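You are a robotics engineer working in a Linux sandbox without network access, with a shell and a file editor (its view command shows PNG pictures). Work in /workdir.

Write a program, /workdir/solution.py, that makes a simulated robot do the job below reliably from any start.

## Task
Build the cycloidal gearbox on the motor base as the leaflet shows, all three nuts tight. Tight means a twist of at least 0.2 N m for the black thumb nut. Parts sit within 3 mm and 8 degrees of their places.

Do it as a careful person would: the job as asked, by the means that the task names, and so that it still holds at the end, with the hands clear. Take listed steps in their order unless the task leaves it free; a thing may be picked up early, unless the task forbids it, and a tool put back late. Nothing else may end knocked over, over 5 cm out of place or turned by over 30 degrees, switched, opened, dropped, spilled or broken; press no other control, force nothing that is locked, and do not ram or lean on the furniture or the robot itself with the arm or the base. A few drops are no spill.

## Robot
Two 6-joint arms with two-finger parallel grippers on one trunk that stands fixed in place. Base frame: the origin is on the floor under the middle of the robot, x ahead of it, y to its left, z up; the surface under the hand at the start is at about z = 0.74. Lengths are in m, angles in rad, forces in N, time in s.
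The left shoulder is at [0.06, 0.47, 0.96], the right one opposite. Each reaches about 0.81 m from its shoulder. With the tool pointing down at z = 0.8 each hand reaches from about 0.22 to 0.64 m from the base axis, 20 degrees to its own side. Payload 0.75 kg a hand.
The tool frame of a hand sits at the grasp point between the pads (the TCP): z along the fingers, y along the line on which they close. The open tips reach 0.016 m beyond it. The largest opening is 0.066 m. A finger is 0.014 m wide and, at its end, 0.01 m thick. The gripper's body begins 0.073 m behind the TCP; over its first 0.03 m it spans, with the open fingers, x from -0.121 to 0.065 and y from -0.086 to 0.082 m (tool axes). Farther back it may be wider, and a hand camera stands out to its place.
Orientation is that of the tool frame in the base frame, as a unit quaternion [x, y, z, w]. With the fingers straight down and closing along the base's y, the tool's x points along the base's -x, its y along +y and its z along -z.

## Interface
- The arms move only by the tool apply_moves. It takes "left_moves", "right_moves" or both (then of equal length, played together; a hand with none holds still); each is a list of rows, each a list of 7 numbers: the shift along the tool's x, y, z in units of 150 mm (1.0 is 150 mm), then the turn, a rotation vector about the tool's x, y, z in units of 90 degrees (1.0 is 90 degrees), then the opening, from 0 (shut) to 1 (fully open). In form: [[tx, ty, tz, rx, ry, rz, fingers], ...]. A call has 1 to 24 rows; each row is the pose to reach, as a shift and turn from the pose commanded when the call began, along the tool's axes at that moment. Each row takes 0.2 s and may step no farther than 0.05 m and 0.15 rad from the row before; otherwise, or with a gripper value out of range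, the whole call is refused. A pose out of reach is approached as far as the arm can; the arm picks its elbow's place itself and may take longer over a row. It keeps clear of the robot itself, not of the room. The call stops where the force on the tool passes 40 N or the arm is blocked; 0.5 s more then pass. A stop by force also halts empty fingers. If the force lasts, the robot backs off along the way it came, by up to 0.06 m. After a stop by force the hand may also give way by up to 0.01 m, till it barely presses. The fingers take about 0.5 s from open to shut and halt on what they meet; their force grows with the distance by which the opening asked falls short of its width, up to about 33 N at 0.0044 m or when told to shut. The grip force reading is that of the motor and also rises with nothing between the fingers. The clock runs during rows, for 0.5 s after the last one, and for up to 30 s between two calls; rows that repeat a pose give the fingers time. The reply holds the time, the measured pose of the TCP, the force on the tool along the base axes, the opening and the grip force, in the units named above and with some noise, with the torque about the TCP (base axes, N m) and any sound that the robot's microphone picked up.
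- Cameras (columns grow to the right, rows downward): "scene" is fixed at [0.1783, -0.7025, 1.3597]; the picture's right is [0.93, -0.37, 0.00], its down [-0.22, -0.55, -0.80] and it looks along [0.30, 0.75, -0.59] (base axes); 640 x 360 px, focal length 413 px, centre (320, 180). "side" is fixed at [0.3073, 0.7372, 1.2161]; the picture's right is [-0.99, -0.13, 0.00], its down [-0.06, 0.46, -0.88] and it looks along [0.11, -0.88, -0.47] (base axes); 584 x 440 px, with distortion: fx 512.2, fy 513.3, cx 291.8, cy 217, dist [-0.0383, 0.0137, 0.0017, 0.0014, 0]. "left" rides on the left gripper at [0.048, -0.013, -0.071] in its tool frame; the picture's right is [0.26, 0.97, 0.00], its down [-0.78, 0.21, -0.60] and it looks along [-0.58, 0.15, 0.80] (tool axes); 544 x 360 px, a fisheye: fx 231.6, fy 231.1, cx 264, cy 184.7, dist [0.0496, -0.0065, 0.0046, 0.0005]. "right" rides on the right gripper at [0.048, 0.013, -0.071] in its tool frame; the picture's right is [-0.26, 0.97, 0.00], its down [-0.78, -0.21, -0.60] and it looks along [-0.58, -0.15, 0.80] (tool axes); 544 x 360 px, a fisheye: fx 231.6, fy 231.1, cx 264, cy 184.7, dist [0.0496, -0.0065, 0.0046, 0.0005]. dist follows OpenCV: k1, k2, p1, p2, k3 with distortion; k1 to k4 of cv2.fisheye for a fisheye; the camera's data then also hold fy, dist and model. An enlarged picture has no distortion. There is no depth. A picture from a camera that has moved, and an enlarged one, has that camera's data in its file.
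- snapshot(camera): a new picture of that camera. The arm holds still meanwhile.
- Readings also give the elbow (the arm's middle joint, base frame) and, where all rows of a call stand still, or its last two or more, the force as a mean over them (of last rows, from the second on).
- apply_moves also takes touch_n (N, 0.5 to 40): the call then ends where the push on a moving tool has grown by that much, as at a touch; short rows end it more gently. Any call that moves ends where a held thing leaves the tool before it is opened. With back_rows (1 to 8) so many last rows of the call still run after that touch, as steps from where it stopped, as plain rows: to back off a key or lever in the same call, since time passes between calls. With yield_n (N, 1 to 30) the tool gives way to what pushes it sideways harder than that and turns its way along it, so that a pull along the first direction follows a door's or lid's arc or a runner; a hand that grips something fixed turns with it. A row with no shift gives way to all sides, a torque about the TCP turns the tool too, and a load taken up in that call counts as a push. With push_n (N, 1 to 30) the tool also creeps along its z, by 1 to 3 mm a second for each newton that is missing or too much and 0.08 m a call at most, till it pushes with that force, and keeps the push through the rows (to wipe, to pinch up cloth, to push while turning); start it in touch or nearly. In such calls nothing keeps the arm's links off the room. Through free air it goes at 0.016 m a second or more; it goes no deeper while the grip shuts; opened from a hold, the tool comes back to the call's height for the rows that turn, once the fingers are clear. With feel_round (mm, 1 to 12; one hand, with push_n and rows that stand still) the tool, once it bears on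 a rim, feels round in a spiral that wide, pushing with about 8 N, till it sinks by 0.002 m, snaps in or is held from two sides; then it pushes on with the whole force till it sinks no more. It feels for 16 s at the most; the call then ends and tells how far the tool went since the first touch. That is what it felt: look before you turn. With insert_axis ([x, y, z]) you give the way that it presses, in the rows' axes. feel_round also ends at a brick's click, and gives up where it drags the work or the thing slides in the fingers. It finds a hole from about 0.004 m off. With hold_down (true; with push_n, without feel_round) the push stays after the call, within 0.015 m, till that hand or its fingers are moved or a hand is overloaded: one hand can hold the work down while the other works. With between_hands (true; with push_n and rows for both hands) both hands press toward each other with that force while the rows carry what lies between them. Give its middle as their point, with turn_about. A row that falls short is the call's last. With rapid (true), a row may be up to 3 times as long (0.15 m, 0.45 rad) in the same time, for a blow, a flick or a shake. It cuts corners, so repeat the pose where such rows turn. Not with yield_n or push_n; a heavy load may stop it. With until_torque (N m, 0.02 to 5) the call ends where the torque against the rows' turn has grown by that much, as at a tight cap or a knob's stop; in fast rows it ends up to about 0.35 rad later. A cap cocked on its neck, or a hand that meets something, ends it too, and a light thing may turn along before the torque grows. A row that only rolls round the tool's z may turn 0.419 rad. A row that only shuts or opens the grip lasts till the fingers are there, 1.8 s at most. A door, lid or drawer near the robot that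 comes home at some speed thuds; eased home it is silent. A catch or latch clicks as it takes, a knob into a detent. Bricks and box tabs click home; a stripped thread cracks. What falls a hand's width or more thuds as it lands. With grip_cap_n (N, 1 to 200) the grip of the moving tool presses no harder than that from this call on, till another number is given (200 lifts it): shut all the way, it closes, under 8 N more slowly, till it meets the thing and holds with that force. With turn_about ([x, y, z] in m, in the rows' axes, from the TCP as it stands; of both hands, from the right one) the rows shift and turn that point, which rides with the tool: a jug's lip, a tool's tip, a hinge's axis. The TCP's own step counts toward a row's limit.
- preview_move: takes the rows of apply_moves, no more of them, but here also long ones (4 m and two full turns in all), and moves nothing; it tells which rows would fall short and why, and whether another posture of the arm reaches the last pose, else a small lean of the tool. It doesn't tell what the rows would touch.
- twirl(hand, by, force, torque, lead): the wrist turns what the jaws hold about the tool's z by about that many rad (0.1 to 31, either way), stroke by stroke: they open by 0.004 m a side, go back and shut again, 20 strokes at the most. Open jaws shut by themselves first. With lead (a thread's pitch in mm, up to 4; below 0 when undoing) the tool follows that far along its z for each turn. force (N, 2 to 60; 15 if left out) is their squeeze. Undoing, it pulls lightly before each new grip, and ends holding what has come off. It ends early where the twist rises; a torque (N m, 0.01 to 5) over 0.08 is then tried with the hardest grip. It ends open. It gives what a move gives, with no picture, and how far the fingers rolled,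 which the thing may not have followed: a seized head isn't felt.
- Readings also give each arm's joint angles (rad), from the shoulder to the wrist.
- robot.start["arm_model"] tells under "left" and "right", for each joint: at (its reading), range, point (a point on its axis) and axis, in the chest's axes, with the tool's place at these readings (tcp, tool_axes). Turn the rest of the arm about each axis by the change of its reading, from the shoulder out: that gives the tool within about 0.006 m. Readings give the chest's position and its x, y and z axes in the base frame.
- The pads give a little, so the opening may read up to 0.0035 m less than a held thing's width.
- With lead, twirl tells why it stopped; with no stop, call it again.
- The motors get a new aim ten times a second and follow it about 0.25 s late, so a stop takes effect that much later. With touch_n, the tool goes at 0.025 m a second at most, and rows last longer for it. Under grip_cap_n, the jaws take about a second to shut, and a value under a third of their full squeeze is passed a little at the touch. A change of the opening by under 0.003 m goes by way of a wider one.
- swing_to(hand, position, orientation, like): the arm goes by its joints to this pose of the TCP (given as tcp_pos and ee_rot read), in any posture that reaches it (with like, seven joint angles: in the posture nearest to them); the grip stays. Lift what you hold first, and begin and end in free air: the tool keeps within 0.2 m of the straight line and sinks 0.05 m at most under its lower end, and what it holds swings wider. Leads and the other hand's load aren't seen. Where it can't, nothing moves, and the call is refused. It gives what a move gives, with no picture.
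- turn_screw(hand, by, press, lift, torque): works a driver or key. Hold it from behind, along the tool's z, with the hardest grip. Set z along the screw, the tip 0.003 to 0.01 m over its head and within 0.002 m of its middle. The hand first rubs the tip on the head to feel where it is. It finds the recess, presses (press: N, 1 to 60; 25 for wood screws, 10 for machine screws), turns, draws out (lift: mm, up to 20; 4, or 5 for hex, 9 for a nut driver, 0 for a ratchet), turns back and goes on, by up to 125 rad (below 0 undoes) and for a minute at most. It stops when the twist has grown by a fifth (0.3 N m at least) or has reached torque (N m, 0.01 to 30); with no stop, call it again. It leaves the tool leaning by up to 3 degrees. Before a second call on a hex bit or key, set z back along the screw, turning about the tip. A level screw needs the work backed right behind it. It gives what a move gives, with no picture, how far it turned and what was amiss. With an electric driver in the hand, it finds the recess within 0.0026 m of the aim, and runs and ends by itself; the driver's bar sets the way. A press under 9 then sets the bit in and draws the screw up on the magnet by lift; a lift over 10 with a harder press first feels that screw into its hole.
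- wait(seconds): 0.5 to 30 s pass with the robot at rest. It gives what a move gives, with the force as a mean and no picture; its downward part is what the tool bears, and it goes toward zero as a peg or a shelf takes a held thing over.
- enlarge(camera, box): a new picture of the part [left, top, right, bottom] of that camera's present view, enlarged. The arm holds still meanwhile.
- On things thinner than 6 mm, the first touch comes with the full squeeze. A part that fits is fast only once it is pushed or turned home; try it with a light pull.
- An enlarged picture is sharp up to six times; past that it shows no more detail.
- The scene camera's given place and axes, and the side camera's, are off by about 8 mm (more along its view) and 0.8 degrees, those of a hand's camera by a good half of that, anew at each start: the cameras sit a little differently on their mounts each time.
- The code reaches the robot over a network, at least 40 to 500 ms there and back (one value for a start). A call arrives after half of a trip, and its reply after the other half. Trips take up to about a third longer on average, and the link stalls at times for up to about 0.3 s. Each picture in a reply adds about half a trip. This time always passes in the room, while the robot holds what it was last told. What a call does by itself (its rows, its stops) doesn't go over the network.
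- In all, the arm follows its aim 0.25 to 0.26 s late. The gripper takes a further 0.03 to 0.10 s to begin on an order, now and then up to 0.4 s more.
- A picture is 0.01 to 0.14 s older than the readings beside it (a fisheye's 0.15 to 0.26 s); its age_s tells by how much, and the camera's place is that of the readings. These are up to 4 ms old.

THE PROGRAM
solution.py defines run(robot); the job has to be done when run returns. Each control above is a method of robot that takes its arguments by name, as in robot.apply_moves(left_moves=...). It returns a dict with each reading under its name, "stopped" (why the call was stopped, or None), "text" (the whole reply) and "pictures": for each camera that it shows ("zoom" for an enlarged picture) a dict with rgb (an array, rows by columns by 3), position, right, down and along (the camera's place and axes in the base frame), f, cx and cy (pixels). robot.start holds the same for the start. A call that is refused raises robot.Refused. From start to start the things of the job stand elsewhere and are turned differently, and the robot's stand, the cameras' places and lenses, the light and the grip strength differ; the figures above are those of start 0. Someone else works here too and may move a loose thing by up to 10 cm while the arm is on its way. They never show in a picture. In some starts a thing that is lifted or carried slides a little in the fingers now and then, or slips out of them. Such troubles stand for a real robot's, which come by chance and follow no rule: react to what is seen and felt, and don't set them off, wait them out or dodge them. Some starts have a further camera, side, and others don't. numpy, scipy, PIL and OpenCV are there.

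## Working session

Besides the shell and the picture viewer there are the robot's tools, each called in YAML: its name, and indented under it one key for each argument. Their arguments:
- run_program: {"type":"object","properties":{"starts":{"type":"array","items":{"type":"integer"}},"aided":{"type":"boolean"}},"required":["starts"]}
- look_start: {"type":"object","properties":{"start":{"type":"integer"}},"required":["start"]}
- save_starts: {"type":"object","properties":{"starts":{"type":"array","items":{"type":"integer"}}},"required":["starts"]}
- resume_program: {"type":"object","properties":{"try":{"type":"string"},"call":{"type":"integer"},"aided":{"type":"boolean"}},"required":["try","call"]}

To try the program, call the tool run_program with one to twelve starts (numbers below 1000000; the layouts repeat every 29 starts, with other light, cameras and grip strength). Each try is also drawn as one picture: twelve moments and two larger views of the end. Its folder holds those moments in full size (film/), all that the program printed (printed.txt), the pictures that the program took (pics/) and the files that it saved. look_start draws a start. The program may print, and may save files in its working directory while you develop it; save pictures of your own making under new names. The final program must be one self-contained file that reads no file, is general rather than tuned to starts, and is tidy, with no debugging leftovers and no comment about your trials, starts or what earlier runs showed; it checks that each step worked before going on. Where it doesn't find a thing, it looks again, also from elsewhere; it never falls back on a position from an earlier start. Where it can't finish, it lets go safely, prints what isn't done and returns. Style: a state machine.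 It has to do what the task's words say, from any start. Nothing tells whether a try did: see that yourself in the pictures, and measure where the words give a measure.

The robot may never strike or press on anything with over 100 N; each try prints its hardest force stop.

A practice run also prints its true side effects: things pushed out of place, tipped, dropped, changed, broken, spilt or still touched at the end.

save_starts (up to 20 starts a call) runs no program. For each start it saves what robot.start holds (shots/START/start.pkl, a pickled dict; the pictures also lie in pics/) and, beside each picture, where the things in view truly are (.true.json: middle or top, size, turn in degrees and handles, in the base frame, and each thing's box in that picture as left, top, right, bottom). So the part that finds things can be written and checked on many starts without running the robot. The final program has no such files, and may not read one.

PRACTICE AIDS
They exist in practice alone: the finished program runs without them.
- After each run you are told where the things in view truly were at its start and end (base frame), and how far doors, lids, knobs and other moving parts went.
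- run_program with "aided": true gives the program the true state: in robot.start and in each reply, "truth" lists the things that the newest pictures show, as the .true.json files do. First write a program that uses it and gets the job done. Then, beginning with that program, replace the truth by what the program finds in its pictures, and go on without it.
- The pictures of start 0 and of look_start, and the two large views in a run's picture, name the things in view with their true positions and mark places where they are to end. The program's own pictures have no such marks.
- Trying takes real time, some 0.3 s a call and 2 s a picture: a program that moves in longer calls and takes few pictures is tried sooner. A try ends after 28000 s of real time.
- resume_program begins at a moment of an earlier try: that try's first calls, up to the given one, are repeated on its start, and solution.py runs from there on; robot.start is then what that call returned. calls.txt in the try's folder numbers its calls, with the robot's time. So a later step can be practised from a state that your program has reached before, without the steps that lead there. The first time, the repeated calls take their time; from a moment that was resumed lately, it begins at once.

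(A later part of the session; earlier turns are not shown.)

```bash
cd /workdir; cat > lay.py <<'EOF'
import pickle,json,glob,sys
import numpy as np, cv2
from PIL import Image
def truth(i):
    T={}
    best=[]
    for f in glob.glob(f'shots/{i}/pics/*.true.json'):
        for t in json.load(open(f))['things']:
            T[(t['name'],tuple(t['centre']))]=t
    return list(T.values())
if __name__=='__main__':
  for i in range(20):
    T=truth(i)
    print(i,len(T))
    for t in sorted(T,key=lambda t:t['name']):
        print('   ',t['name'],t['centre'],t['size'],t['yaw'],t['tilt'],t['foot_top_z'])
EOF
python3 lay.py | head -120
python3 - <<'EOF'
import cv2, numpy as np
for k in range(2):
    ims=[cv2.resize(cv2.imread(f'/workdir/shots/{i}/pics/000_scene.png'),(640,360)) for i in range(k*9+1,k*9+10)]
    cv2.imwrite(f'/workdir/pics/m{k}.png',np.vstack([np.hstack(ims[j*3:j*3+3]) for j in range(3)]))
EOF
```

```text
0 16
    black thumb nut [0.274, -0.278, 0.748] [0.026, 0.026, 0.017] -58.0 0 [0.74, 0.757]
    black thumb nut [0.232, -0.179, 0.748] [0.026, 0.026, 0.017] 15.0 0 [0.74, 0.757]
    black thumb nut [0.407, -0.147, 0.748] [0.026, 0.026, 0.017] 166.0 0 [0.74, 0.757]
    brass cam [0.54, 0.023, 0.751] [0.018, 0.018, 0.022] -177.0 0 [0.74, 0.762]
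    clear cover [0.553, -0.266, 0.75] [0.12, 0.11, 0.02] -169.0 0 [0.74, 0.76]
    green lobed disc [0.571, 0.144, 0.751] [0.054, 0.059, 0.022] 97.0 0 [0.74, 0.762]
    motor base [0.405, -0.02, 0.795] [0.136, 0.136, 0.111] -90.0 0 [0.74, 0.851]
    purple output flange [0.585, 0.218, 0.768] [0.046, 0.046, 0.056] 169.0 0 [0.74, 0.796]
    roller holder [0.29, 0.17, 0.749] [0.14, 0.072, 0.018] -90.0 0 [0.74, 0.758]
    steel roller [0.558, 0.071, 0.758] [0.01, 0.01, 0.037] 154.0 0 [0.74, 0.777]
    steel roller [0.594, -0.047, 0.758] [0.01, 0.01, 0.037] -143.0 0 [0.74, 0.777]
    steel roller [0.372, 0.137, 0.758] [0.01, 0.01, 0.037] 85.0 0 [0.74, 0.777]
    steel roller [0.263, 0.263, 0.758] [0.01, 0.01, 0.037] 33.0 0 [0.74, 0.777]
    steel roller [0.471, 0.227, 0.758] [0.01, 0.01, 0.037] -117.0 0 [0.74, 0.777]
    steel roller [0.456, 0.162, 0.758] [0.01, 0.01, 0.037] 78.0 0 [0.74, 0.777]
    steel roller [0.307, -0.178, 0.758] [0.01, 0.01, 0.037] 161.0 0 [0.74, 0.777]
1 16
    black thumb nut [0.565, -0.21, 0.748] [0.026, 0.026, 0.017] 62.0 0 [0.74, 0.757]
    black thumb nut [0.461, -0.323, 0.748] [0.026, 0.026, 0.017] -64.0 0 [0.74, 0.757]
    black thumb nut [0.343, -0.329, 0.748] [0.026, 0.026, 0.017] 63.0 0 [0.74, 0.757]
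    brass cam [0.395, 0.187, 0.751] [0.018, 0.018, 0.022] -9.0 0 [0.74, 0.762]
    clear cover [0.596, -0.332, 0.75] [0.12, 0.11, 0.02] 164.0 0 [0.74, 0.76]
    green lobed disc [0.498, 0.023, 0.751] [0.054, 0.059, 0.022] -16.0 0 [0.74, 0.762]
    orange fingertip [0.435, 0.22, 0.753] [0.018, 0.018, 0.026] -90.0 0 [0.74, 0.765]
    purple output flange [0.627, -0.075, 0.768] [0.046, 0.046, 0.056] -115.0 0 [0.74, 0.796]
    roller holder [0.34, 0.02, 0.749] [0.14, 0.072, 0.018] -90.0 0 [0.74, 0.758]
    steel roller [0.421, 0.047, 0.758] [0.01, 0.01, 0.037] -21.0 0 [0.74, 0.777]
    steel roller [0.349, -0.094, 0.758] [0.01, 0.01, 0.037] 104.0 0 [0.74, 0.777]
    steel roller [0.511, -0.057, 0.758] [0.01, 0.01, 0.037] -37.0 0 [0.74, 0.777]
    steel roller [0.272, -0.18, 0.758] [0.01, 0.01, 0.037] 145.0 0 [0.74, 0.777]
    steel roller [0.5, 0.144, 0.758] [0.01, 0.01, 0.037] -124.0 0 [0.74, 0.777]
    steel roller [0.335, -0.139, 0.758] [0.01, 0.01, 0.037] 30.0 0 [0.74, 0.777]
    steel roller [0.366, 0.145, 0.758] [0.01, 0.01, 0.037] 5.0 0 [0.74, 0.777]
2 16
    black thumb nut [0.396, -0.162, 0.748] [0.026, 0.026, 0.017] 53.0 0 [0.74, 0.757]
    black thumb nut [0.624, -0.054, 0.748] [0.026, 0.026, 0.017] 171.0 0 [0.74, 0.757]
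    black thumb nut [0.293, 0.032, 0.748] [0.026, 0.026, 0.017] -11.0 0 [0.74, 0.757]
    brass cam [0.29, -0.073, 0.751] [0.018, 0.018, 0.022] 2.0 0 [0.74, 0.762]
    clear cover [0.574, -0.16, 0.75] [0.12, 0.11, 0.02] 18.0 0 [0.74, 0.76]
    green lobed disc [0.442, 0.277, 0.751] [0.054, 0.059, 0.022] -116.0 0 [0.74, 0.762]
    motor base [0.455, 0.03, 0.795] [0.136, 0.136, 0.111] -90.0 0 [0.74, 0.851]
    purple output flange [0.638, 0.107, 0.768] [0.046, 0.046, 0.056] -82.0 0 [0.74, 0.796]
    roller holder [0.34, 0.22, 0.749] [0.14, 0.072, 0.018] -90.0 0 [0.74, 0.758]
    steel roller [0.563, 0.045, 0.758] [0.01, 0.01, 0.037] -54.0 0 [0.74, 0.777]
    steel roller [0.445, 0.192, 0.758] [0.01, 0.01, 0.037] 160.0 0 [0.74, 0.777]
    steel roller [0.354, -0.099, 0.758] [0.01, 0.01, 0.037] -62.0 0 [0.74, 0.777]
    steel roller [0.442, -0.214, 0.758] [0.01, 0.01, 0.037] -56.0 0 [0.74, 0.777]
    steel roller [0.518, 0.142, 0.758] [0.01, 0.01, 0.037] -152.0 0 [0.74, 0.777]
    steel roller [0.404, 0.184, 0.758] [0.01, 0.01, 0.037] -136.0 0 [0.74, 0.777]
    steel roller [0.455, 0.123, 0.758] [0.01, 0.01, 0.037] 133.0 0 [0.74, 0.777]
3 16
    black thumb nut [0.57, -0.127, 0.748] [0.026, 0.026, 0.017] -32.0 0 [0.74, 0.757]
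    black thumb nut [0.349, -0.051, 0.748] [0.026, 0.026, 0.017] 74.0 0 [0.74, 0.757]
    black thumb nut [0.523, -0.18, 0.748] [0.026, 0.026, 0.017] -4.0 0 [0.74, 0.757]
    brass cam [0.403, -0.237, 0.751] [0.018, 0.018, 0.022] 160.0 0 [0.74, 0.762]
    clear cover [0.682, -0.217, 0.75] [0.12, 0.11, 0.02] -162.0 0 [0.74, 0.76]
    green lobed disc [0.477, 0.286, 0.751] [0.054, 0.059, 0.022] -12.0 0 [0.74, 0.762]
    motor base [0.455, -0.02, 0.795] [0.136, 0.136, 0.111] -90.0 0 [0.74, 0.851]
    purple output flange [0.576, 0.062, 0.768] [0.046, 0.046, 0.056] -41.0 0 [0.74, 0.796]
    roller holder [0.34, 0.17, 0.749] [0.14, 0.072, 0.018] -90.0 0 [0.74, 0.758]
    steel roller [0.364, 0.032, 0.758] [0.01, 0.01, 0.037] 139.0 0 [0.74, 0.777]
    steel roller [0.424, 0.168, 0.758] [0.01, 0.01, 0.037] 12.0 0 [0.74, 0.777]
    steel roller [0.452, 0.088, 0.758] [0.01, 0.01, 0.037] 79.0 0 [0.74, 0.777]
    steel roller [0.444, -0.163, 0.758] [0.01, 0.01, 0.037] -82.0 0 [0.74, 0.777]
    steel roller [0.404, -0.123, 0.758] [0.01, 0.01, 0.037] 2.0 0 [0.74, 0.777]
    steel roller [0.317, -0.119, 0.758] [0.01, 0.01, 0.037] -3.0 0 [0.74, 0.777]
    steel roller [0.287, 0.174, 0.758] [0.01, 0.01, 0.037] 101.0 0 [0.74, 0.777]
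4 16
    black thumb nut [0.484, -0.078, 0.748] [0.026, 0.026, 0.017] -164.0 0 [0.74, 0.757]
    black thumb nut [0.323, 0.105, 0.748] [0.026, 0.026, 0.017] -167.0 0 [0.74, 0.757]
    black thumb nut [0.434, -0.239, 0.748] [0.026, 0.026, 0.017] 97.0 0 [0.74, 0.757]
    brass cam [0.573, 0.141, 0.751] [0.018, 0.018, 0.022] 81.0 0 [0.74, 0.762]
    clear cover [0.56, -0.186, 0.75] [0.12, 0.11, 0.02] 176.0 0 [0.74, 0.76]
    green lobed disc [0.434, 0.183, 0.751] [0.054, 0.059, 0.022] 71.0 0 [0.74, 0.762]
    motor base [0.455, 0.03, 0.795] [0.136, 0.136, 0.111] -90.0 0 [0.74, 0.851]
    purple output flange [0.526, 0.261, 0.768] [0.046, 0.046, 0.056] -142.0 0 [0.74, 0.796]
    roller holder [0.34, 0.22, 0.749] [0.14, 0.072, 0.018] -90.0 0 [0.74, 0.758]
    steel roller [0.385, 0.365, 0.758] [0.01, 0.01, 0.037] -28.0 0 [0.74, 0.777]
    steel roller [0.613, 0.195, 0.758] [0.01, 0.01, 0.037] 159.0 0 [0.74, 0.777]
    steel roller [0.289, -0.068, 0.758] [0.01, 0.01, 0.037] -149.0 0 [0.74, 0.777]
    steel roller [0.571, -0.014, 0.758] [0.01, 0.01, 0.037] 80.0 0 [0.74, 0.777]
    steel roller [0.275, -0.004, 0.758] [0.01, 0.01, 0.037] 80.0 0 [0.74, 0.777]
    steel roller [0.321, -0.004, 0.758] [0.01, 0.01, 0.037] 91.0 0 [0.74, 0.777]
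    steel roller [0.354, 0.374, 0.758] [0.01, 0.01, 0.037] 104.0 0 [0.74, 0.777]
5 16
    black thumb nut [0.38, -0.357, 0.748] [0.026, 0.026, 0.017] -122.0 0 [0.74, 0.757]
    black thumb nut [0.306, -0.004, 0.748] [0.026, 0.026, 0.017] 167.0 0 [0.74, 0.757]
    black thumb nut [0.342, -0.099, 0.748] [0.026, 0.026, 0.017] 129.0 0 [0.74, 0.757]
    brass cam [0.372, 0.228, 0.751] [0.018, 0.018, 0.022] -116.0 0 [0.74, 0.762]
    clear cover [0.501, -0.294, 0.75] [0.12, 0.11, 0.02] 139.0 0 [0.74, 0.76]
    green lobed disc [0.443, 0.187, 0.751] [0.054, 0.059, 0.022] 30.0 0 [0.74, 0.762]
    motor base [0.455, -0.07, 0.795] [0.136, 0.136, 0.111] -90.0 0 [0.74, 0.851]
    purple output flange [0.576, -0.059, 0.768] [0.046, 0.046, 0.056] 2.0 0 [0.74, 0.796]
    roller holder [0.34, 0.12, 0.749] [0.14, 0.072, 0.018] -90.0 0 [0.74, 0.758]
    steel roller [0.509, 0.148, 0.758] [0.01, 0.01, 0.037] -20.0 0 [0.74, 0.777]
    steel roller [0.446, 0.073, 0.758] [0.01, 0.01, 0.037] -12.0 0 [0.74, 0.777]
    steel roller [0.321, -0.185, 0.758] [0.01, 0.01, 0.037] 49.0 0 [0.74, 0.777]
    steel roller [0.279, 0.043, 0.758] [0.01, 0.01, 0.037] -33.0 0 [0.74, 0.777]
    steel roller [0.321, -0.146, 0.758] [0.01, 0.01, 0.037] -101.0 0 [0.74, 0.777]
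    steel roller [0.267, -0.067, 0.758] [0.01, 0.01, 0.037] 82.0 0 [0.74, 0.777]
    steel roller [0.598, 0.134, 0.758] [0.01, 0.01, 0.037] 114.0 0 [0.74, 0.777]
6 16
    black thumb nut [0.321, -0.049, 0.748] [0.026, 0.026, 0.017] -29.0 0 [0.74, 0.757]
    black thumb nut [0.303, -0.266, 0.748] [0.026, 0.026, 0.017] 50.0 0 [0.74, 0.757]
    black thumb nut [0.333, 0.09, 0.748] [0.026, 0.026, 0.017] 154.0 0 [0.74, 0.757]
    brass cam [0.577, 0.021, 0.751] [0.018, 0.018, 0.022] 33.0 0 [0.74, 0.762]
    clear cover [0.46, -0.141, 0.75] [0.12, 0.11, 0.02] -145.0 0 [0.74, 0.76]
    green lobed disc [0.422, 0.356, 0.751] [0.054, 0.059, 0.022] -17.0 0 [0.74, 0.762]
    gripper finger [0.545, 0.419, 0.781] [0.03, 0.02, 0.072] -90.0 0 [0.745, 0.817]
    orange fingertip [0.435, 0.42, 0.753] [0.018, 0.018, 0.026] -90.0 0 [0.74, 0.765]
    purple output flange [0.498, 0.273, 0.768] [0.046, 0.046, 0.056] 25.0 0 [0.74, 0.796]
    steel roller [0.266, 0.201, 0.758] [0.01, 0.01, 0.037] 103.0 0 [0.74, 0.777]
    steel roller [0.277, 0.163, 0.758] [0.01, 0.01, 0.037] -77.0 0 [0.74, 0.777]
    steel roller [0.554, 0.147, 0.758] [0.01, 0.01, 0.037] 64.0 0 [0.74, 0.777]
    steel roller [0.429, 0.192, 0.758] [0.01, 0.01, 0.037] -131.0 0 [0.74, 0.777]
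    steel roller [0.262, -0.062, 0.758] [0.01, 0.01, 0.037] 36.0 0 [0.74, 0.777]
    steel roller [0.427, 0.149, 0.758] [0.01, 0.01, 0.037] -58.0 0 [0.74, 0.777]
    steel roller [0.615, 0.119, 0.758] [0.01, 0.01, 0.037] -130.0 0 [0.74, 0.777]
7 16Traceback (most recent call last):
  File "/workdir/lay.py", line 16, in <module>
    print('   ',t['name'],t['centre'],t['size'],t['yaw'],t['tilt'],t['foot_top_z'])
    ~~~~~^^^^^^^^^^^^^^^^^^^^^^^^^^^^^^^^^^^^^^^^^^^^^^^^^^^^^^^^^^^^^^^^^^^^^^^^^^
BrokenPipeError: [Errno 32] Broken pipe
```

View /workdir/pics/m0.png

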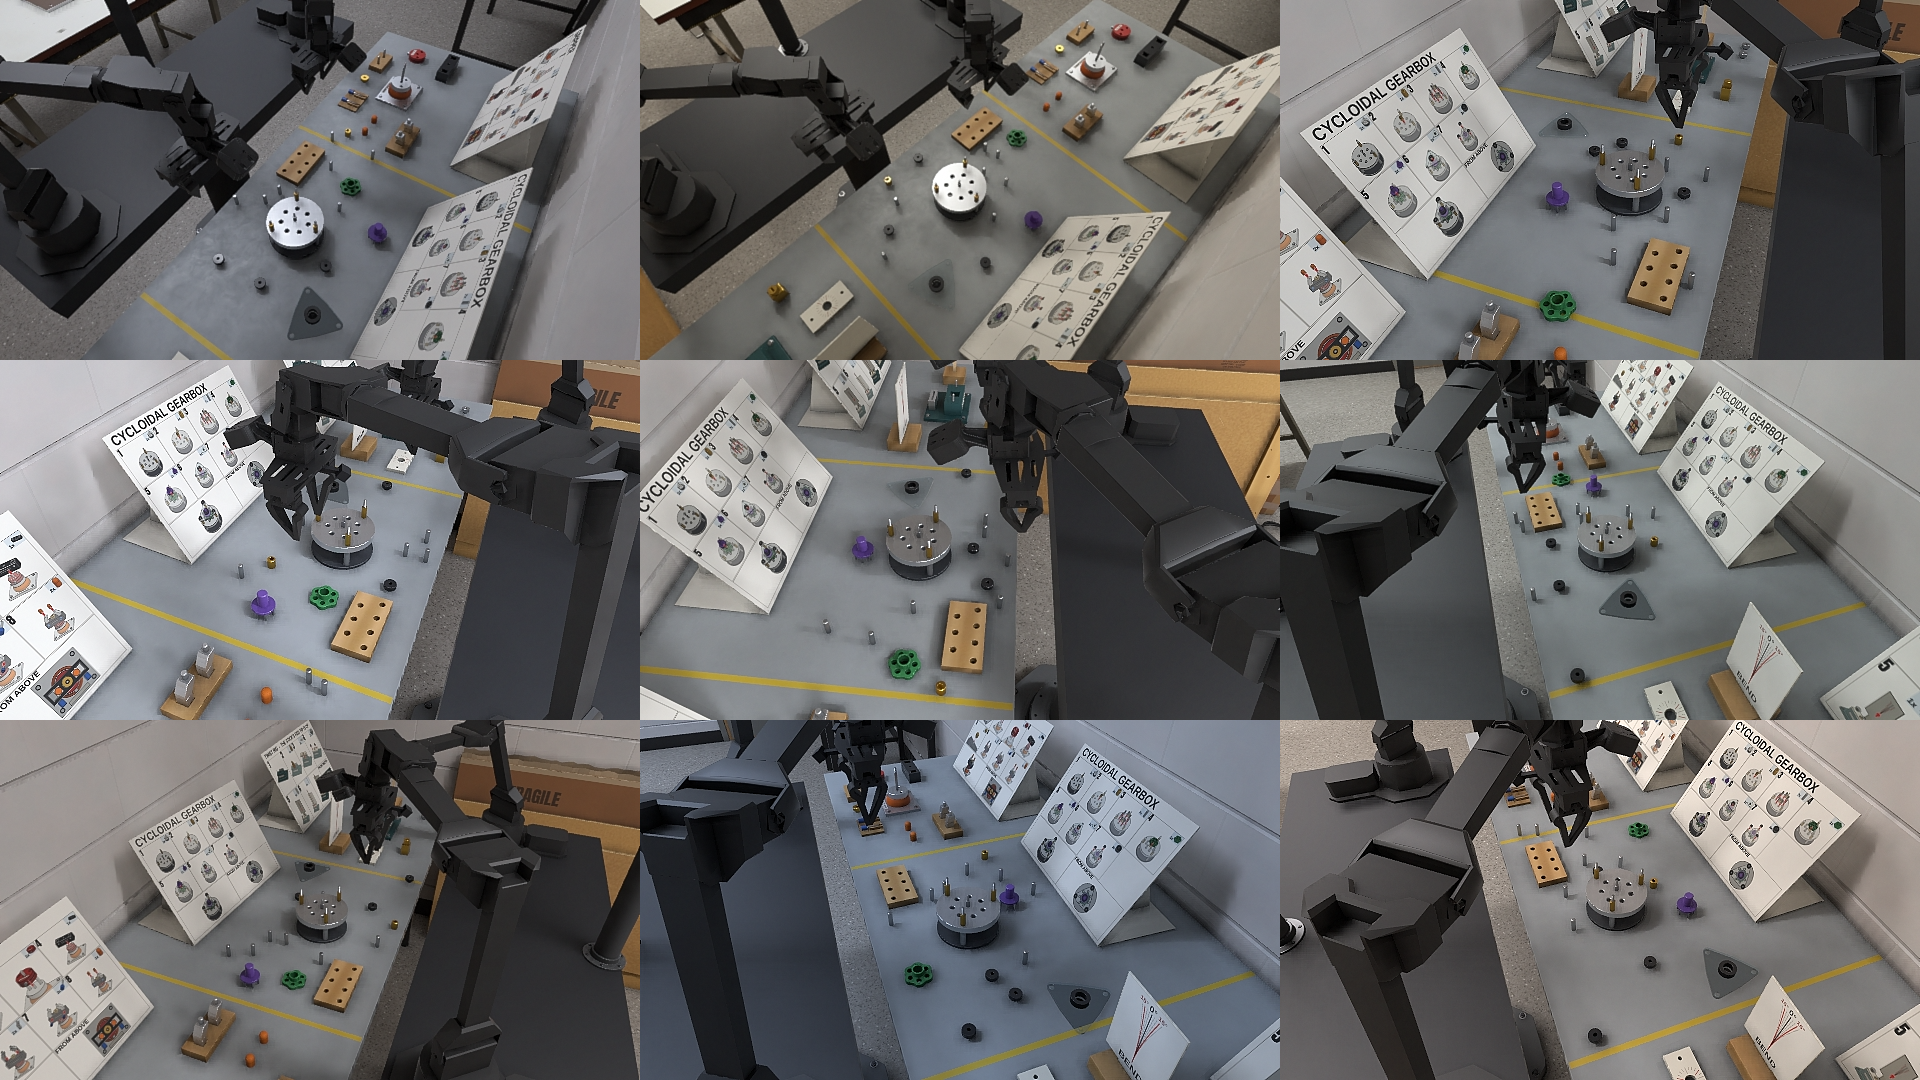

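View /workdir/pics/m1.png

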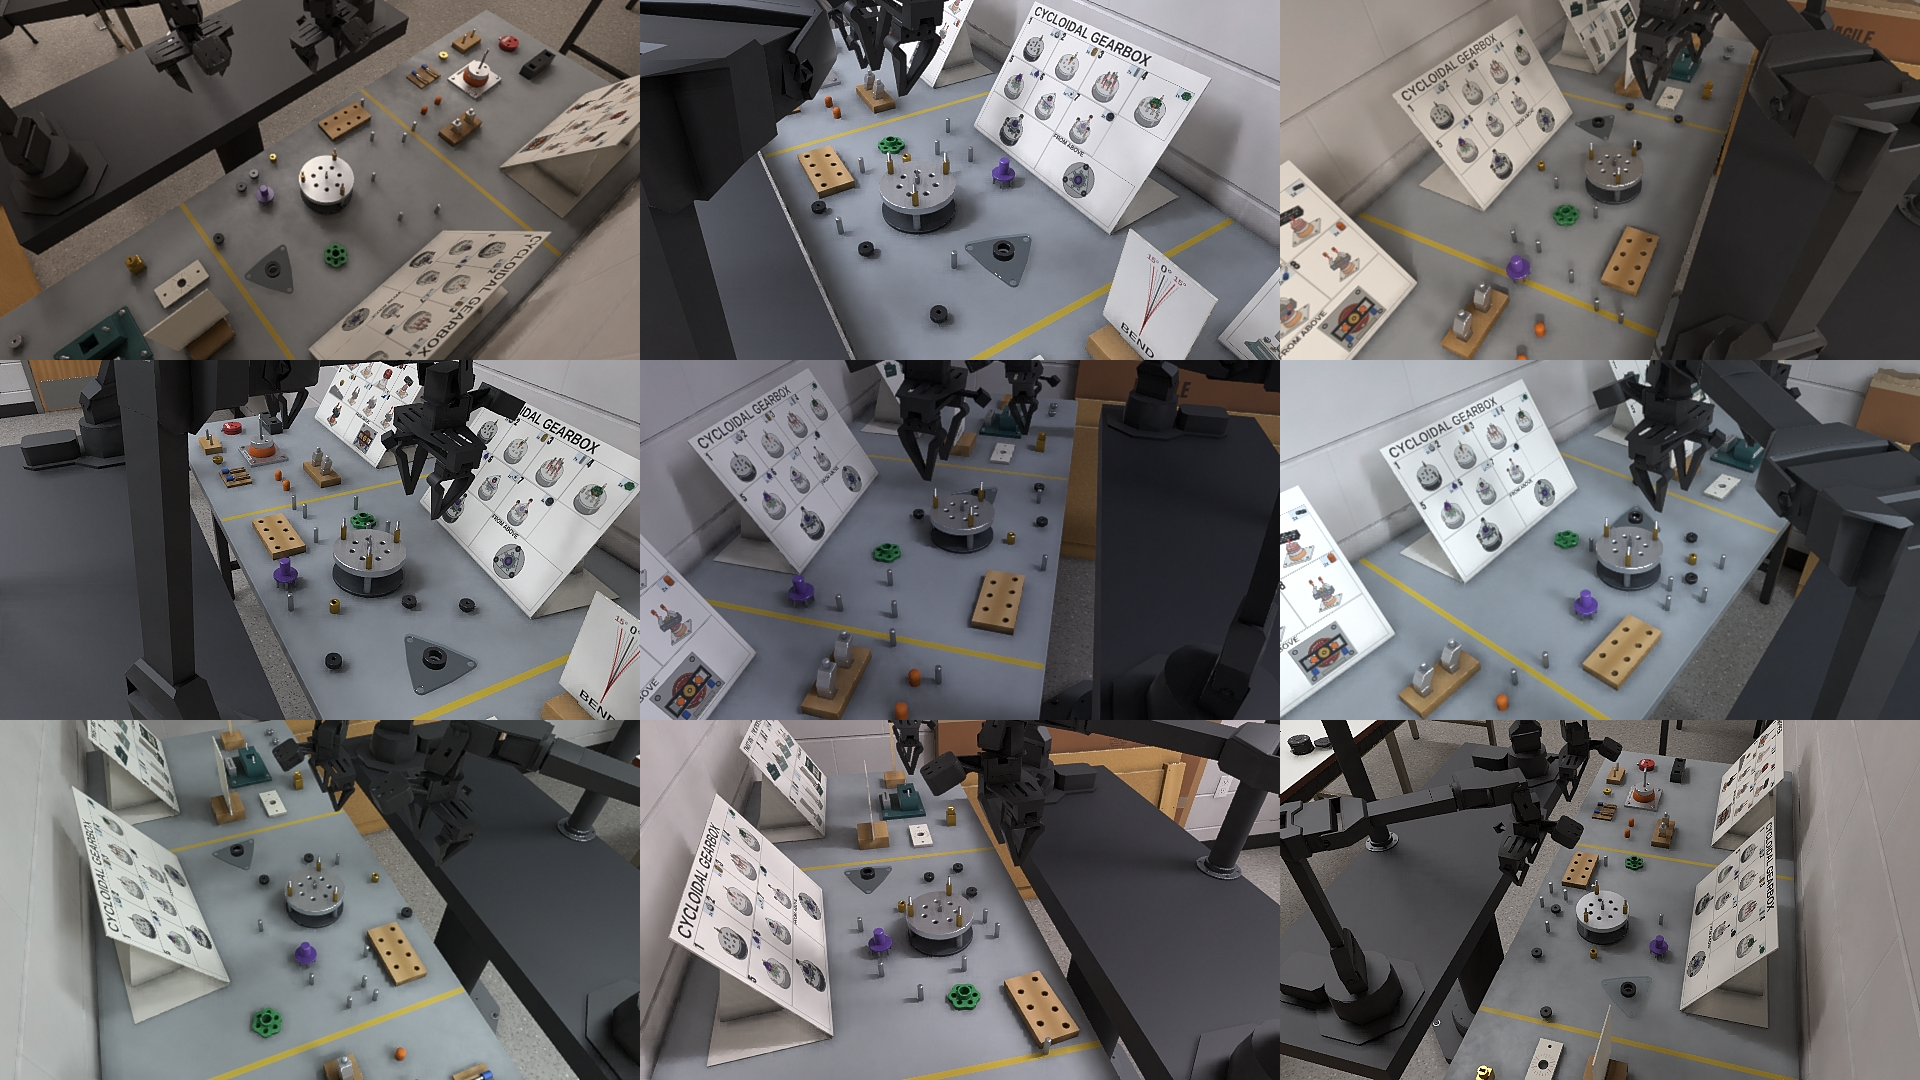

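```bash
cd /workdir; python3 - <<'EOF'
from lay import *
from collections import defaultdict
D=defaultdict(list)
for i in range(20):
    for t in truth(i): D[t['name']].append(t['centre']+[t['yaw']]+t['size']+[t['tilt']])
np.set_printoptions(suppress=True,precision=3,linewidth=200)
for k,v in D.items():
    v=np.array(v); print(k,len(v),v.min(0),v.max(0))
print(np.array(D['motor base'])[:,:4].tolist())
print(np.array(D['roller holder'])[:,:4].tolist())
EOF
cat > solution.py <<'EOF'
import numpy as np, pickle
def run(robot):
    for box in [[20,90,95,195],[60,70,140,170],[120,50,190,130],[160,40,230,110],[70,160,150,240],[120,130,200,200],[150,100,230,170],[120,180,210,260],[180,120,260,190]]:
        r=robot.enlarge(camera='scene',box=box)
EOF
```

```text
brass cam 20 [   0.273   -0.237    0.751 -177.       0.018    0.018    0.022    0.   ] [  0.59    0.228   0.751 173.      0.018   0.018   0.022   0.   ]
steel roller 140 [   0.259   -0.214    0.758 -180.       0.01     0.01     0.037    0.   ] [  0.678   0.427   0.758 174.      0.01    0.01    0.037   0.   ]
green lobed disc 20 [   0.316   -0.166    0.751 -120.       0.054    0.059    0.022    0.   ] [  0.701   0.356   0.751 136.      0.054   0.059   0.022   0.   ]
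purple output flange 20 [   0.302   -0.131    0.768 -166.       0.046    0.046    0.056    0.   ] [  0.687   0.385   0.768 169.      0.046   0.046   0.056   0.   ]
clear cover 20 [   0.443   -0.343    0.75  -170.       0.12     0.11     0.02     0.   ] [  0.7    -0.084   0.75  176.      0.12    0.11    0.02    0.   ]
black thumb nut 60 [   0.232   -0.362    0.748 -178.       0.026    0.026    0.017    0.   ] [  0.675   0.105   0.748 172.      0.026   0.026   0.017   0.   ]
roller holder 18 [  0.272   0.02    0.749 -94.      0.14    0.072   0.018   0.   ] [  0.39    0.27    0.749 -82.      0.14    0.072   0.018   0.   ]
motor base 16 [  0.405  -0.12    0.795 -90.      0.136   0.136   0.111   0.   ] [  0.505   0.08    0.795 -90.      0.136   0.136   0.111   0.   ]
orange fingertip 3 [  0.435   0.22    0.753 -90.      0.018   0.018   0.026   0.   ] [  0.485   0.42    0.753 -90.      0.018   0.018   0.026   0.   ]
gripper finger 2 [  0.545   0.419   0.781 -90.      0.03    0.02    0.072   0.   ] [  0.545   0.419   0.781 -90.      0.03    0.02    0.072   0.   ]
bend scale 1 [  0.514  -0.44    0.845 -90.      0.12    0.003   0.2     1.   ] [  0.514  -0.44    0.845 -90.      0.12    0.003   0.2     1.   ]
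[[0.405, -0.02, 0.795, -90.0], [0.455, 0.03, 0.795, -90.0], [0.455, -0.02, 0.795, -90.0], [0.455, 0.03, 0.795, -90.0], [0.455, -0.07, 0.795, -90.0], [0.455, 0.03, 0.795, -90.0], [0.455, -0.07, 0.795, -90.0], [0.455, -0.07, 0.795, -90.0], [0.455, 0.03, 0.795, -90.0], [0.405, -0.02, 0.795, -90.0], [0.405, 0.08, 0.795, -90.0], [0.455, -0.12, 0.795, -90.0], [0.455, 0.03, 0.795, -90.0], [0.505, 0.08, 0.795, -90.0], [0.455, -0.07, 0.795, -90.0], [0.455, -0.07, 0.795, -90.0]]
[[0.29, 0.17, 0.749, -90.0], [0.34, 0.02, 0.749, -90.0], [0.34, 0.22, 0.749, -90.0], [0.34, 0.17, 0.749, -90.0], [0.34, 0.22, 0.749, -90.0], [0.34, 0.12, 0.749, -90.0], [0.34, 0.22, 0.749, -90.0], [0.34, 0.12, 0.749, -90.0], [0.34, 0.12, 0.749, -90.0], [0.315, 0.215, 0.749, -94.0], [0.29, 0.17, 0.749, -90.0], [0.29, 0.27, 0.749, -90.0], [0.34, 0.07, 0.749, -90.0], [0.39, 0.27, 0.749, -90.0], [0.34, 0.12, 0.749, -90.0], [0.272, 0.208, 0.749, -82.0], [0.34, 0.12, 0.749, -90.0], [0.39, 0.12, 0.749, -90.0]]
```

run_program:
  starts: [3]

```text
start 3: the program ran to its end; ended at 3 s after 9 calls; force stops 0; side effects: none; picture: runs/003_start3/film.png
truly, at the start (base frame, m): brass cam middle [0.403, -0.237, 0.751], turned 160.0 degrees; steel roller middle [0.364, 0.032, 0.758], turned 139.0 degrees; steel roller middle [0.424, 0.168, 0.758], turned 12.0 degrees; steel roller middle [0.452, 0.088, 0.758], turned 79.0 degrees; steel roller middle [0.444, -0.163, 0.758], turned -82.0 degrees; steel roller middle [0.404, -0.123, 0.758], turned 2.0 degrees; steel roller middle [0.317, -0.119, 0.758], turned -3.0 degrees; steel roller middle [0.287, 0.174, 0.758], turned 101.0 degrees; green lobed disc middle [0.477, 0.286, 0.751], turned -12.0 degrees; purple output flange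 middle [0.576, 0.062, 0.768], turned -41.0 degrees; clear cover middle [0.682, -0.217, 0.75], turned -162.0 degrees; black thumb nut middle [0.57, -0.127, 0.748], turned -32.0 degrees; black thumb nut middle [0.349, -0.051, 0.748], turned 74.0 degrees; black thumb nut middle [0.523, -0.18, 0.748], turned -4.0 degrees; roller holder middle [0.34, 0.17, 0.749], turned -90.0 degrees; motor base middle [0.455, -0.02, 0.795], turned -90.0 degrees
truly, at the end (base frame, m): brass cam middle [0.403, -0.237, 0.751], turned 160.0 degrees; steel roller middle [0.364, 0.032, 0.758], turned 139.0 degrees; steel roller middle [0.424, 0.168, 0.758], turned 12.0 degrees; steel roller middle [0.452, 0.088, 0.758], turned 79.0 degrees; steel roller middle [0.444, -0.163, 0.758], turned -82.0 degrees; steel roller middle [0.404, -0.123, 0.758], turned 2.0 degrees; steel roller middle [0.317, -0.119, 0.758], turned -3.0 degrees; steel roller middle [0.287, 0.174, 0.758], turned 101.0 degrees; green lobed disc middle [0.477, 0.286, 0.751], turned -12.0 degrees; purple output flange middle [0.576, 0.062, 0.768], turned -41.0 degrees; clear cover middle [0.682, -0.217, 0.75], turned -162.0 degrees; black thumb nut middle [0.57, -0.127, 0.748], turned -32.0 degrees; black thumb nut middle [0.349, -0.051, 0.748], turned 74.0 degrees; black thumb nut middle [0.523, -0.18, 0.748], turned -4.0 degrees; roller holder middle [0.34, 0.17, 0.749], turned -90.0 degrees; motor base middle [0.455, -0.02, 0.795], turned -90.0 degrees
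```

```bash
cd /workdir; python3 - <<'EOF'
import cv2, numpy as np
ims=[cv2.imread(f'/workdir/runs/003_start3/pics/00{i}_zoom.png')[:,100:540] for i in range(1,10)]
cv2.imwrite(f'/workdir/pics/m0.png',np.vstack([np.hstack(ims[j*3:j*3+3]) for j in range(3)]))
EOF
```

```text
(no output)
```

View /workdir/pics/m0.png

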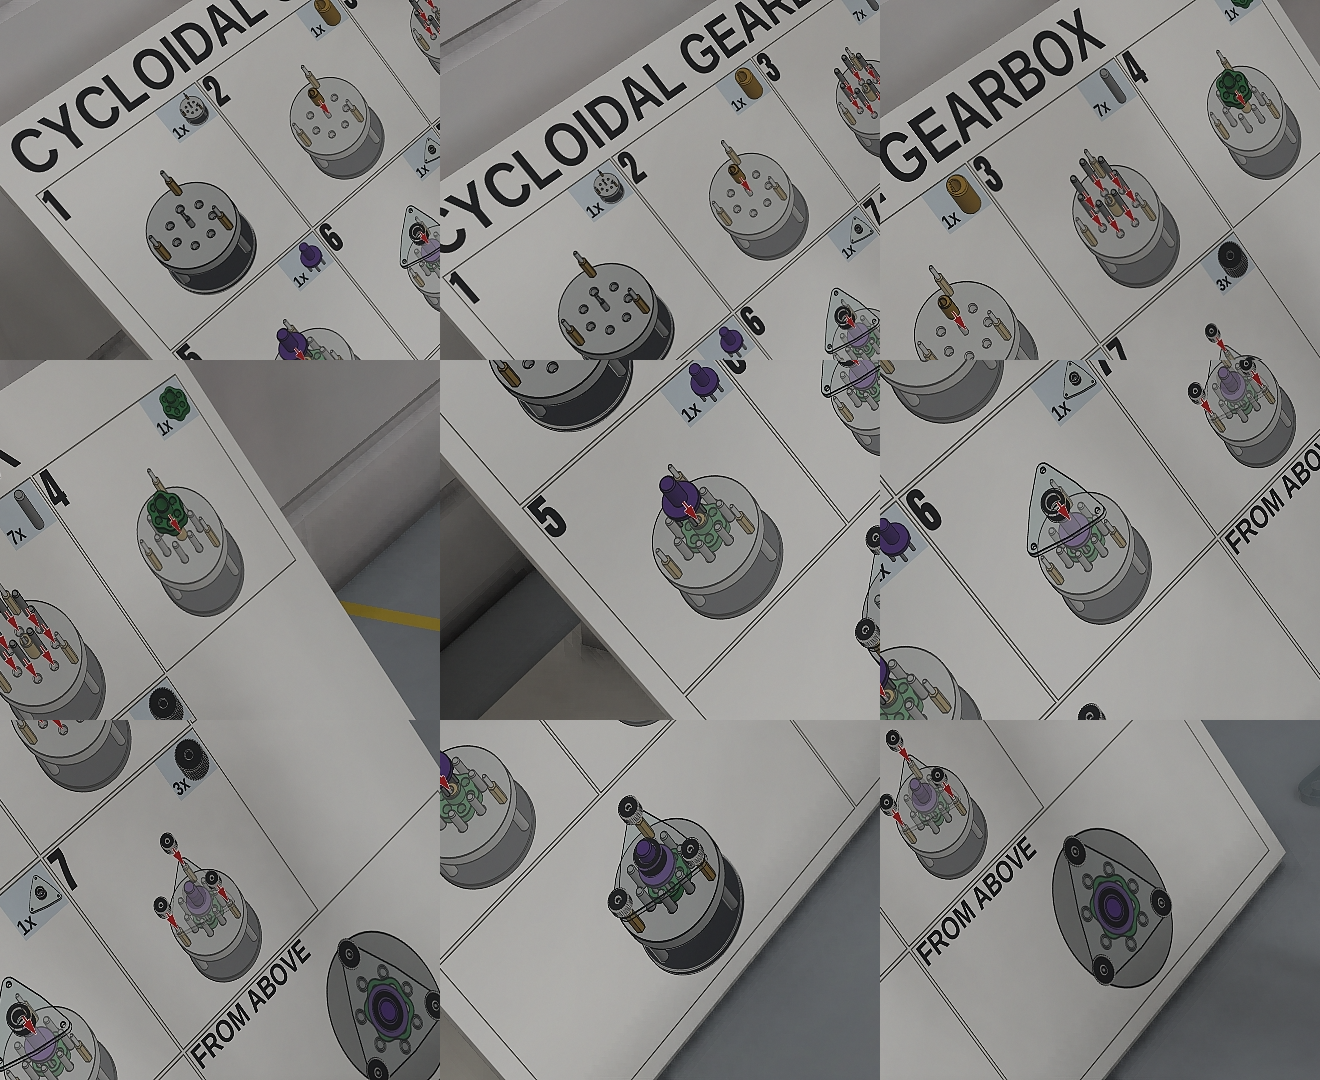

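```bash
cd /workdir; pip list 2>/dev/null | head -30; which gcc g++ cc clang; cat > xlib.py <<'EOF'
import numpy as np, pickle, time
from scipy.spatial.transform import Rotation as Rot
np.set_printoptions(suppress=True,precision=4,linewidth=200)
DOWN=np.diag([-1.,1,-1])
def Rz(a): return Rot.from_euler('z',a).as_matrix()
def Ry(a): return Rot.from_euler('y',a).as_matrix()
def Rx(a): return Rot.from_euler('x',a).as_matrix()
LOG=[]
class X:
    def __init__(s,robot):
        s.r=robot; s.last=robot.start; s.n=0
        s.cmd={h:s.pose(h) for h in('left','right')}; s.op={'left':1.,'right':1.}
    def pose(s,h):
        return np.array(s.last[h+'_tcp_pos']),Rot.from_quat(s.last[h+'_ee_rot']).as_matrix()
    def call(s,name,**k):
        t=time.time(); r=getattr(s.r,name)(**k); s.n+=1
        if 'left_tcp_pos' in r: s.last=r
        s.dt=time.time()-t
        return r
    def go(s,h,p,R,op=None,step=0.04,astep=0.14,hold=0,**k):
        if op is not None: s.op[h]=op
        p=np.array(p,float)
        while True:
            p0,R0=s.cmd[h]
            d=R0.T@(p-p0); w=Rot.from_matrix(R0.T@R).as_rotvec()
            n=max(1,int(np.ceil(max(np.linalg.norm(d)/step,np.linalg.norm(w)/astep))))
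            m=min(n,24-hold)
            rows=[list(d*i/n/0.15)+list(w*i/n/(np.pi/2))+[s.op[h]] for i in range(1,m+1)]
            rows+=[rows[-1]]*hold
            r=s.call('apply_moves',**{h+'_moves':rows},**k)
            s.cmd[h]=(p0+R0@d*m/n,R0@Rot.from_rotvec(w*m/n).as_matrix())
            if m==n or r['stopped']: break
        pm,Rm=s.pose(h)
        print(s.n,h,'t',r['t'],'dt %.1f'%s.dt,'cmd',p,'err mm',(pm-p)*1e3,'deg',np.degrees(Rot.from_matrix(Rm@R.T).as_rotvec()),'F',r[h+'_contact_force'],'w',r[h+'_width'],r['stopped'],list(r['pictures']))
        return r
    def shot(s,cam,box=None,tag=''):
        r=s.call('enlarge',camera=cam,box=box) if box else s.call('snapshot',camera=cam)
        pic=list(r['pictures'].values())[0]
        LOG.append(dict(tag=tag,cam=cam,box=box,pic=pic,n=s.n,state={k:v for k,v in s.last.items() if k not in('pictures','text')},truth=r.get('truth')))
        print(s.n,'shot',cam,tag,'dt %.1f'%s.dt, list(r.keys()) if len(LOG)<3 else '')
        return pic
    def save(s): pickle.dump(LOG,open('log.pkl','wb'))
EOF
cat xlib.py > solution.py; cat >> solution.py <<'EOF'
def run(robot):
    x=X(robot)
    B=np.array([0.405,-0.02,0.80])
    r=x.go('left',[0.36,0.33,1.0],DOWN)
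    print(r['text'])
    x.go('right',B+[0,0,0.08],DOWN)
    x.shot('right'); x.shot('right',[184,60,344,220])
    x.go('right',B+[0,0,0.08],DOWN,hold=3)
    for d in [[.001,0,0],[.002,0,0],[.004,0,0],[.006,0,0],[.004,0,0],[0.002,0,0],[0,0,0],[-0.002,0,0],[-0.004,0,0],[0,0,0],[0,0.002,0],[0,0.004,0],[0,0,0],[0,0,-0.002],[0,0,0.002],[0,0,0.005],[0,0,0]]:
        x.go('right',B+[0,0,0.08]+d,DOWN)
    x.go('right',B+[0.05,0,0.07],DOWN@Ry(0.3))
    x.shot('right'); x.shot('right',[164,60,364,260])
    for name,p in [('nut',[0.407,-0.147]),('cover',[0.553,-0.266]),('roller',[0.307,-0.178]),('cam',[0.54,0.023])]:
        x.go('right',[*x.cmd['right'][0][:2],0.9],DOWN)
        x.go('right',[*p,0.9],DOWN)
        x.go('right',[p[0]+0.03,p[1],0.80],DOWN)
        x.shot('right',tag=name); x.shot('right',[184,60,344,220],tag=name)
    x.go('right',[*x.cmd['right'][0][:2],0.95],DOWN)
    x.go('right',[0.35,-0.3,1.0],DOWN)
    for name,p in [('disc',[0.571,0.144]),('flange',[0.585,0.218])]:
        x.go('left',[*x.cmd['left'][0][:2],0.9],DOWN)
        x.go('left',[*p,0.9],DOWN)
        x.go('left',[p[0],p[1],0.83],DOWN)
        x.shot('left',tag=name); x.shot('left',[184,60,344,220],tag=name)
    x.save()
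EOF
```

```text
which: no gcc in (/usr/local/sbin:/usr/local/bin:/usr/sbin:/usr/bin:/sbin:/bin)
which: no g++ in (/usr/local/sbin:/usr/local/bin:/usr/sbin:/usr/bin:/sbin:/bin)
which: no cc in (/usr/local/sbin:/usr/local/bin:/usr/sbin:/usr/bin:/sbin:/bin)
which: no clang in (/usr/local/sbin:/usr/local/bin:/usr/sbin:/usr/bin:/sbin:/bin)
```

run_program:
  starts: [0]
  aided: true

```text
start 0: the program ran to its end; ended at 49 s after 57 calls; force stops 0; side effects: none; picture: runs/004_start0/film.png
truly, at the start (base frame, m): brass cam middle [0.54, 0.023, 0.751], turned -177.0 degrees; steel roller middle [0.558, 0.071, 0.758], turned 154.0 degrees; steel roller middle [0.594, -0.047, 0.758], turned -143.0 degrees; steel roller middle [0.372, 0.137, 0.758], turned 85.0 degrees; steel roller middle [0.263, 0.263, 0.758], turned 33.0 degrees; steel roller middle [0.471, 0.227, 0.758], turned -117.0 degrees; steel roller middle [0.456, 0.162, 0.758], turned 78.0 degrees; steel roller middle [0.307, -0.178, 0.758], turned 161.0 degrees; green lobed disc middle [0.571, 0.144, 0.751], turned 97.0 degrees; purple output flange middle [0.585, 0.218, 0.768], turned 169.0 degrees; clear cover middle [0.553, -0.266, 0.75], turned -169.0 degrees; black thumb nut middle [0.274, -0.278, 0.748], turned -58.0 degrees; black thumb nut middle [0.232, -0.179, 0.748], turned 15.0 degrees; black thumb nut middle [0.407, -0.147, 0.748], turned 166.0 degrees; roller holder middle [0.29, 0.17, 0.749], turned -90.0 degrees; motor base middle [0.405, -0.02, 0.795], turned -90.0 degrees
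truly, at the end (base frame, m): brass cam middle [0.54, 0.023, 0.751], turned -177.0 degrees; steel roller middle [0.558, 0.071, 0.758], turned 154.0 degrees; steel roller middle [0.594, -0.047, 0.758], turned -143.0 degrees; steel roller middle [0.372, 0.137, 0.758], turned 85.0 degrees; steel roller middle [0.263, 0.263, 0.758], turned 33.0 degrees; steel roller middle [0.471, 0.227, 0.758], turned -117.0 degrees; steel roller middle [0.456, 0.162, 0.758], turned 78.0 degrees; steel roller middle [0.307, -0.178, 0.758], turned 161.0 degrees; green lobed disc middle [0.571, 0.144, 0.751], turned 97.0 degrees; purple output flange middle [0.585, 0.218, 0.768], turned 169.0 degrees; clear cover middle [0.553, -0.266, 0.75], turned -169.0 degrees; black thumb nut middle [0.274, -0.278, 0.748], turned -58.0 degrees; black thumb nut middle [0.232, -0.179, 0.748], turned 15.0 degrees; black thumb nut middle [0.407, -0.147, 0.748], turned 166.0 degrees; gripper finger middle [0.495, 0.369, 0.781], turned -90.0 degrees; finger holder middle [0.495, 0.4, 0.75], turned -90.0 degrees
41.5   3.2  23.2] deg [  0.5737 -10.3265   0.    ] F [-10.5, -5.1, -2.2] w 0.0662 None []
33 right t 27.9 dt 0.7 cmd [ 0.583 -0.266  0.8  ] err mm [-25.6   1.3  32.5] deg [ 0.4591 -9.8699  0.    ] F [-11.9, -4.7, 1.2] w 0.0662 None []
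34 shot right cover dt 1.6 
35 shot right cover dt 1.0 
36 right t 29.3 dt 0.8 cmd [ 0.583 -0.266  0.9  ] err mm [-38.8  -2.7   8.8] deg [-0.3442 -8.1467 -0.2295] F [-0.8, -1.0, -6.5] w 0.0662 None []
37 right t 31.5 dt 1.3 cmd [ 0.307 -0.178  0.9  ] err mm [-31.3  -0.5 -23.5] deg [-0.459  -9.9841 -0.1148] F [5.1, 8.8, -1.6] w 0.0662 None []
38 right t 32.7 dt 0.7 cmd [ 0.337 -0.178  0.8  ] err mm [-20.5  -2.4 -10.9] deg [  0.3442 -10.4407  -0.2295] F [-5.8, -6.4, 1.9] w 0.0662 None []
39 shot right roller dt 1.4 
40 shot right roller dt 1.1 
41 right t 34.1 dt 0.8 cmd [ 0.337 -0.178  0.9  ] err mm [-37.5  -4.5 -26.4] deg [-0.9182 -9.7555 -0.1148] F [-0.8, -1.4, -6.2] w 0.0662 None []
42 right t 36.2 dt 1.4 cmd [0.54  0.023 0.9  ] err mm [-78.6 -35.1  15.5] deg [  0.2295 -10.4407   0.    ] F [-9.3, -11.3, -0.6] w 0.0662 None []
43 right t 37.0 dt 0.5 cmd [0.57  0.023 0.8  ] err mm [-102.3  -35.8  104.7] deg [  0.2295 -10.4407  -0.1147] F [-7.1, -8.9, -0.6] w 0.0662 None []
44 shot right cam dt 1.4 
45 shot right cam dt 1.0 
46 right t 38.1 dt 0.6 cmd [0.57  0.023 0.95 ] err mm [-105.5  -39.3  -46.1] deg [-0.8027 -9.5176 -0.1147] F [1.7, 1.8, -2.2] w 0.0662 None []
47 right t 41.1 dt 1.4 cmd [ 0.35 -0.3   1.  ] err mm [-112.8  -32.8  -71.5] deg [  0.5736 -10.5547   0.1147] F [4.7, 5.8, -0.1] w 0.0662 None []
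48 left t 42.3 dt 1.0 cmd [0.36 0.33 0.9 ] err mm [ 1.8 -4.   6.4] deg [-0.4584 -0.8021  0.    ] F [1.1, -0.5, 4.2] w 0.0663 None []
49 left t 44.7 dt 1.2 cmd [0.571 0.144 0.9  ] err mm [-12.4  11.8   7.7] deg [-0.4584 -0.5729 -0.1146] F [-10.2, 7.5, -1.5] w 0.0663 None []
50 left t 45.7 dt 0.6 cmd [0.571 0.144 0.83 ] err mm [-17.5  14.5 -22.5] deg [1.3748 2.406  0.    ] F [20.3, -13.3, -4.1] w 0.0663 None []
51 shot left disc dt 1.4 
52 shot left disc dt 1.2 
53 left t 47.1 dt 0.7 cmd [0.571 0.144 0.9  ] err mm [-12.3  11.    5.9] deg [-0.4584 -0.5729 -0.1146] F [-9.1, 6.4, -0.1] w 0.0663 None []
54 left t 48.1 dt 1.0 cmd [0.585 0.218 0.9  ] err mm [-15.8   8.4 -20.3] deg [1.0312 2.1769 0.2291] F [21.1, -8.9, -0.2] w 0.0663 None []
55 left t 49.1 dt 0.6 cmd [0.585 0.218 0.83 ] err mm [-17.6   9.9  -5.8] deg [0.2292 0.573  0.2292] F [10.0, -3.4, 0.4] w 0.0663 None []
56 shot left flange dt 1.3 
57 shot left flange dt 0.9
```

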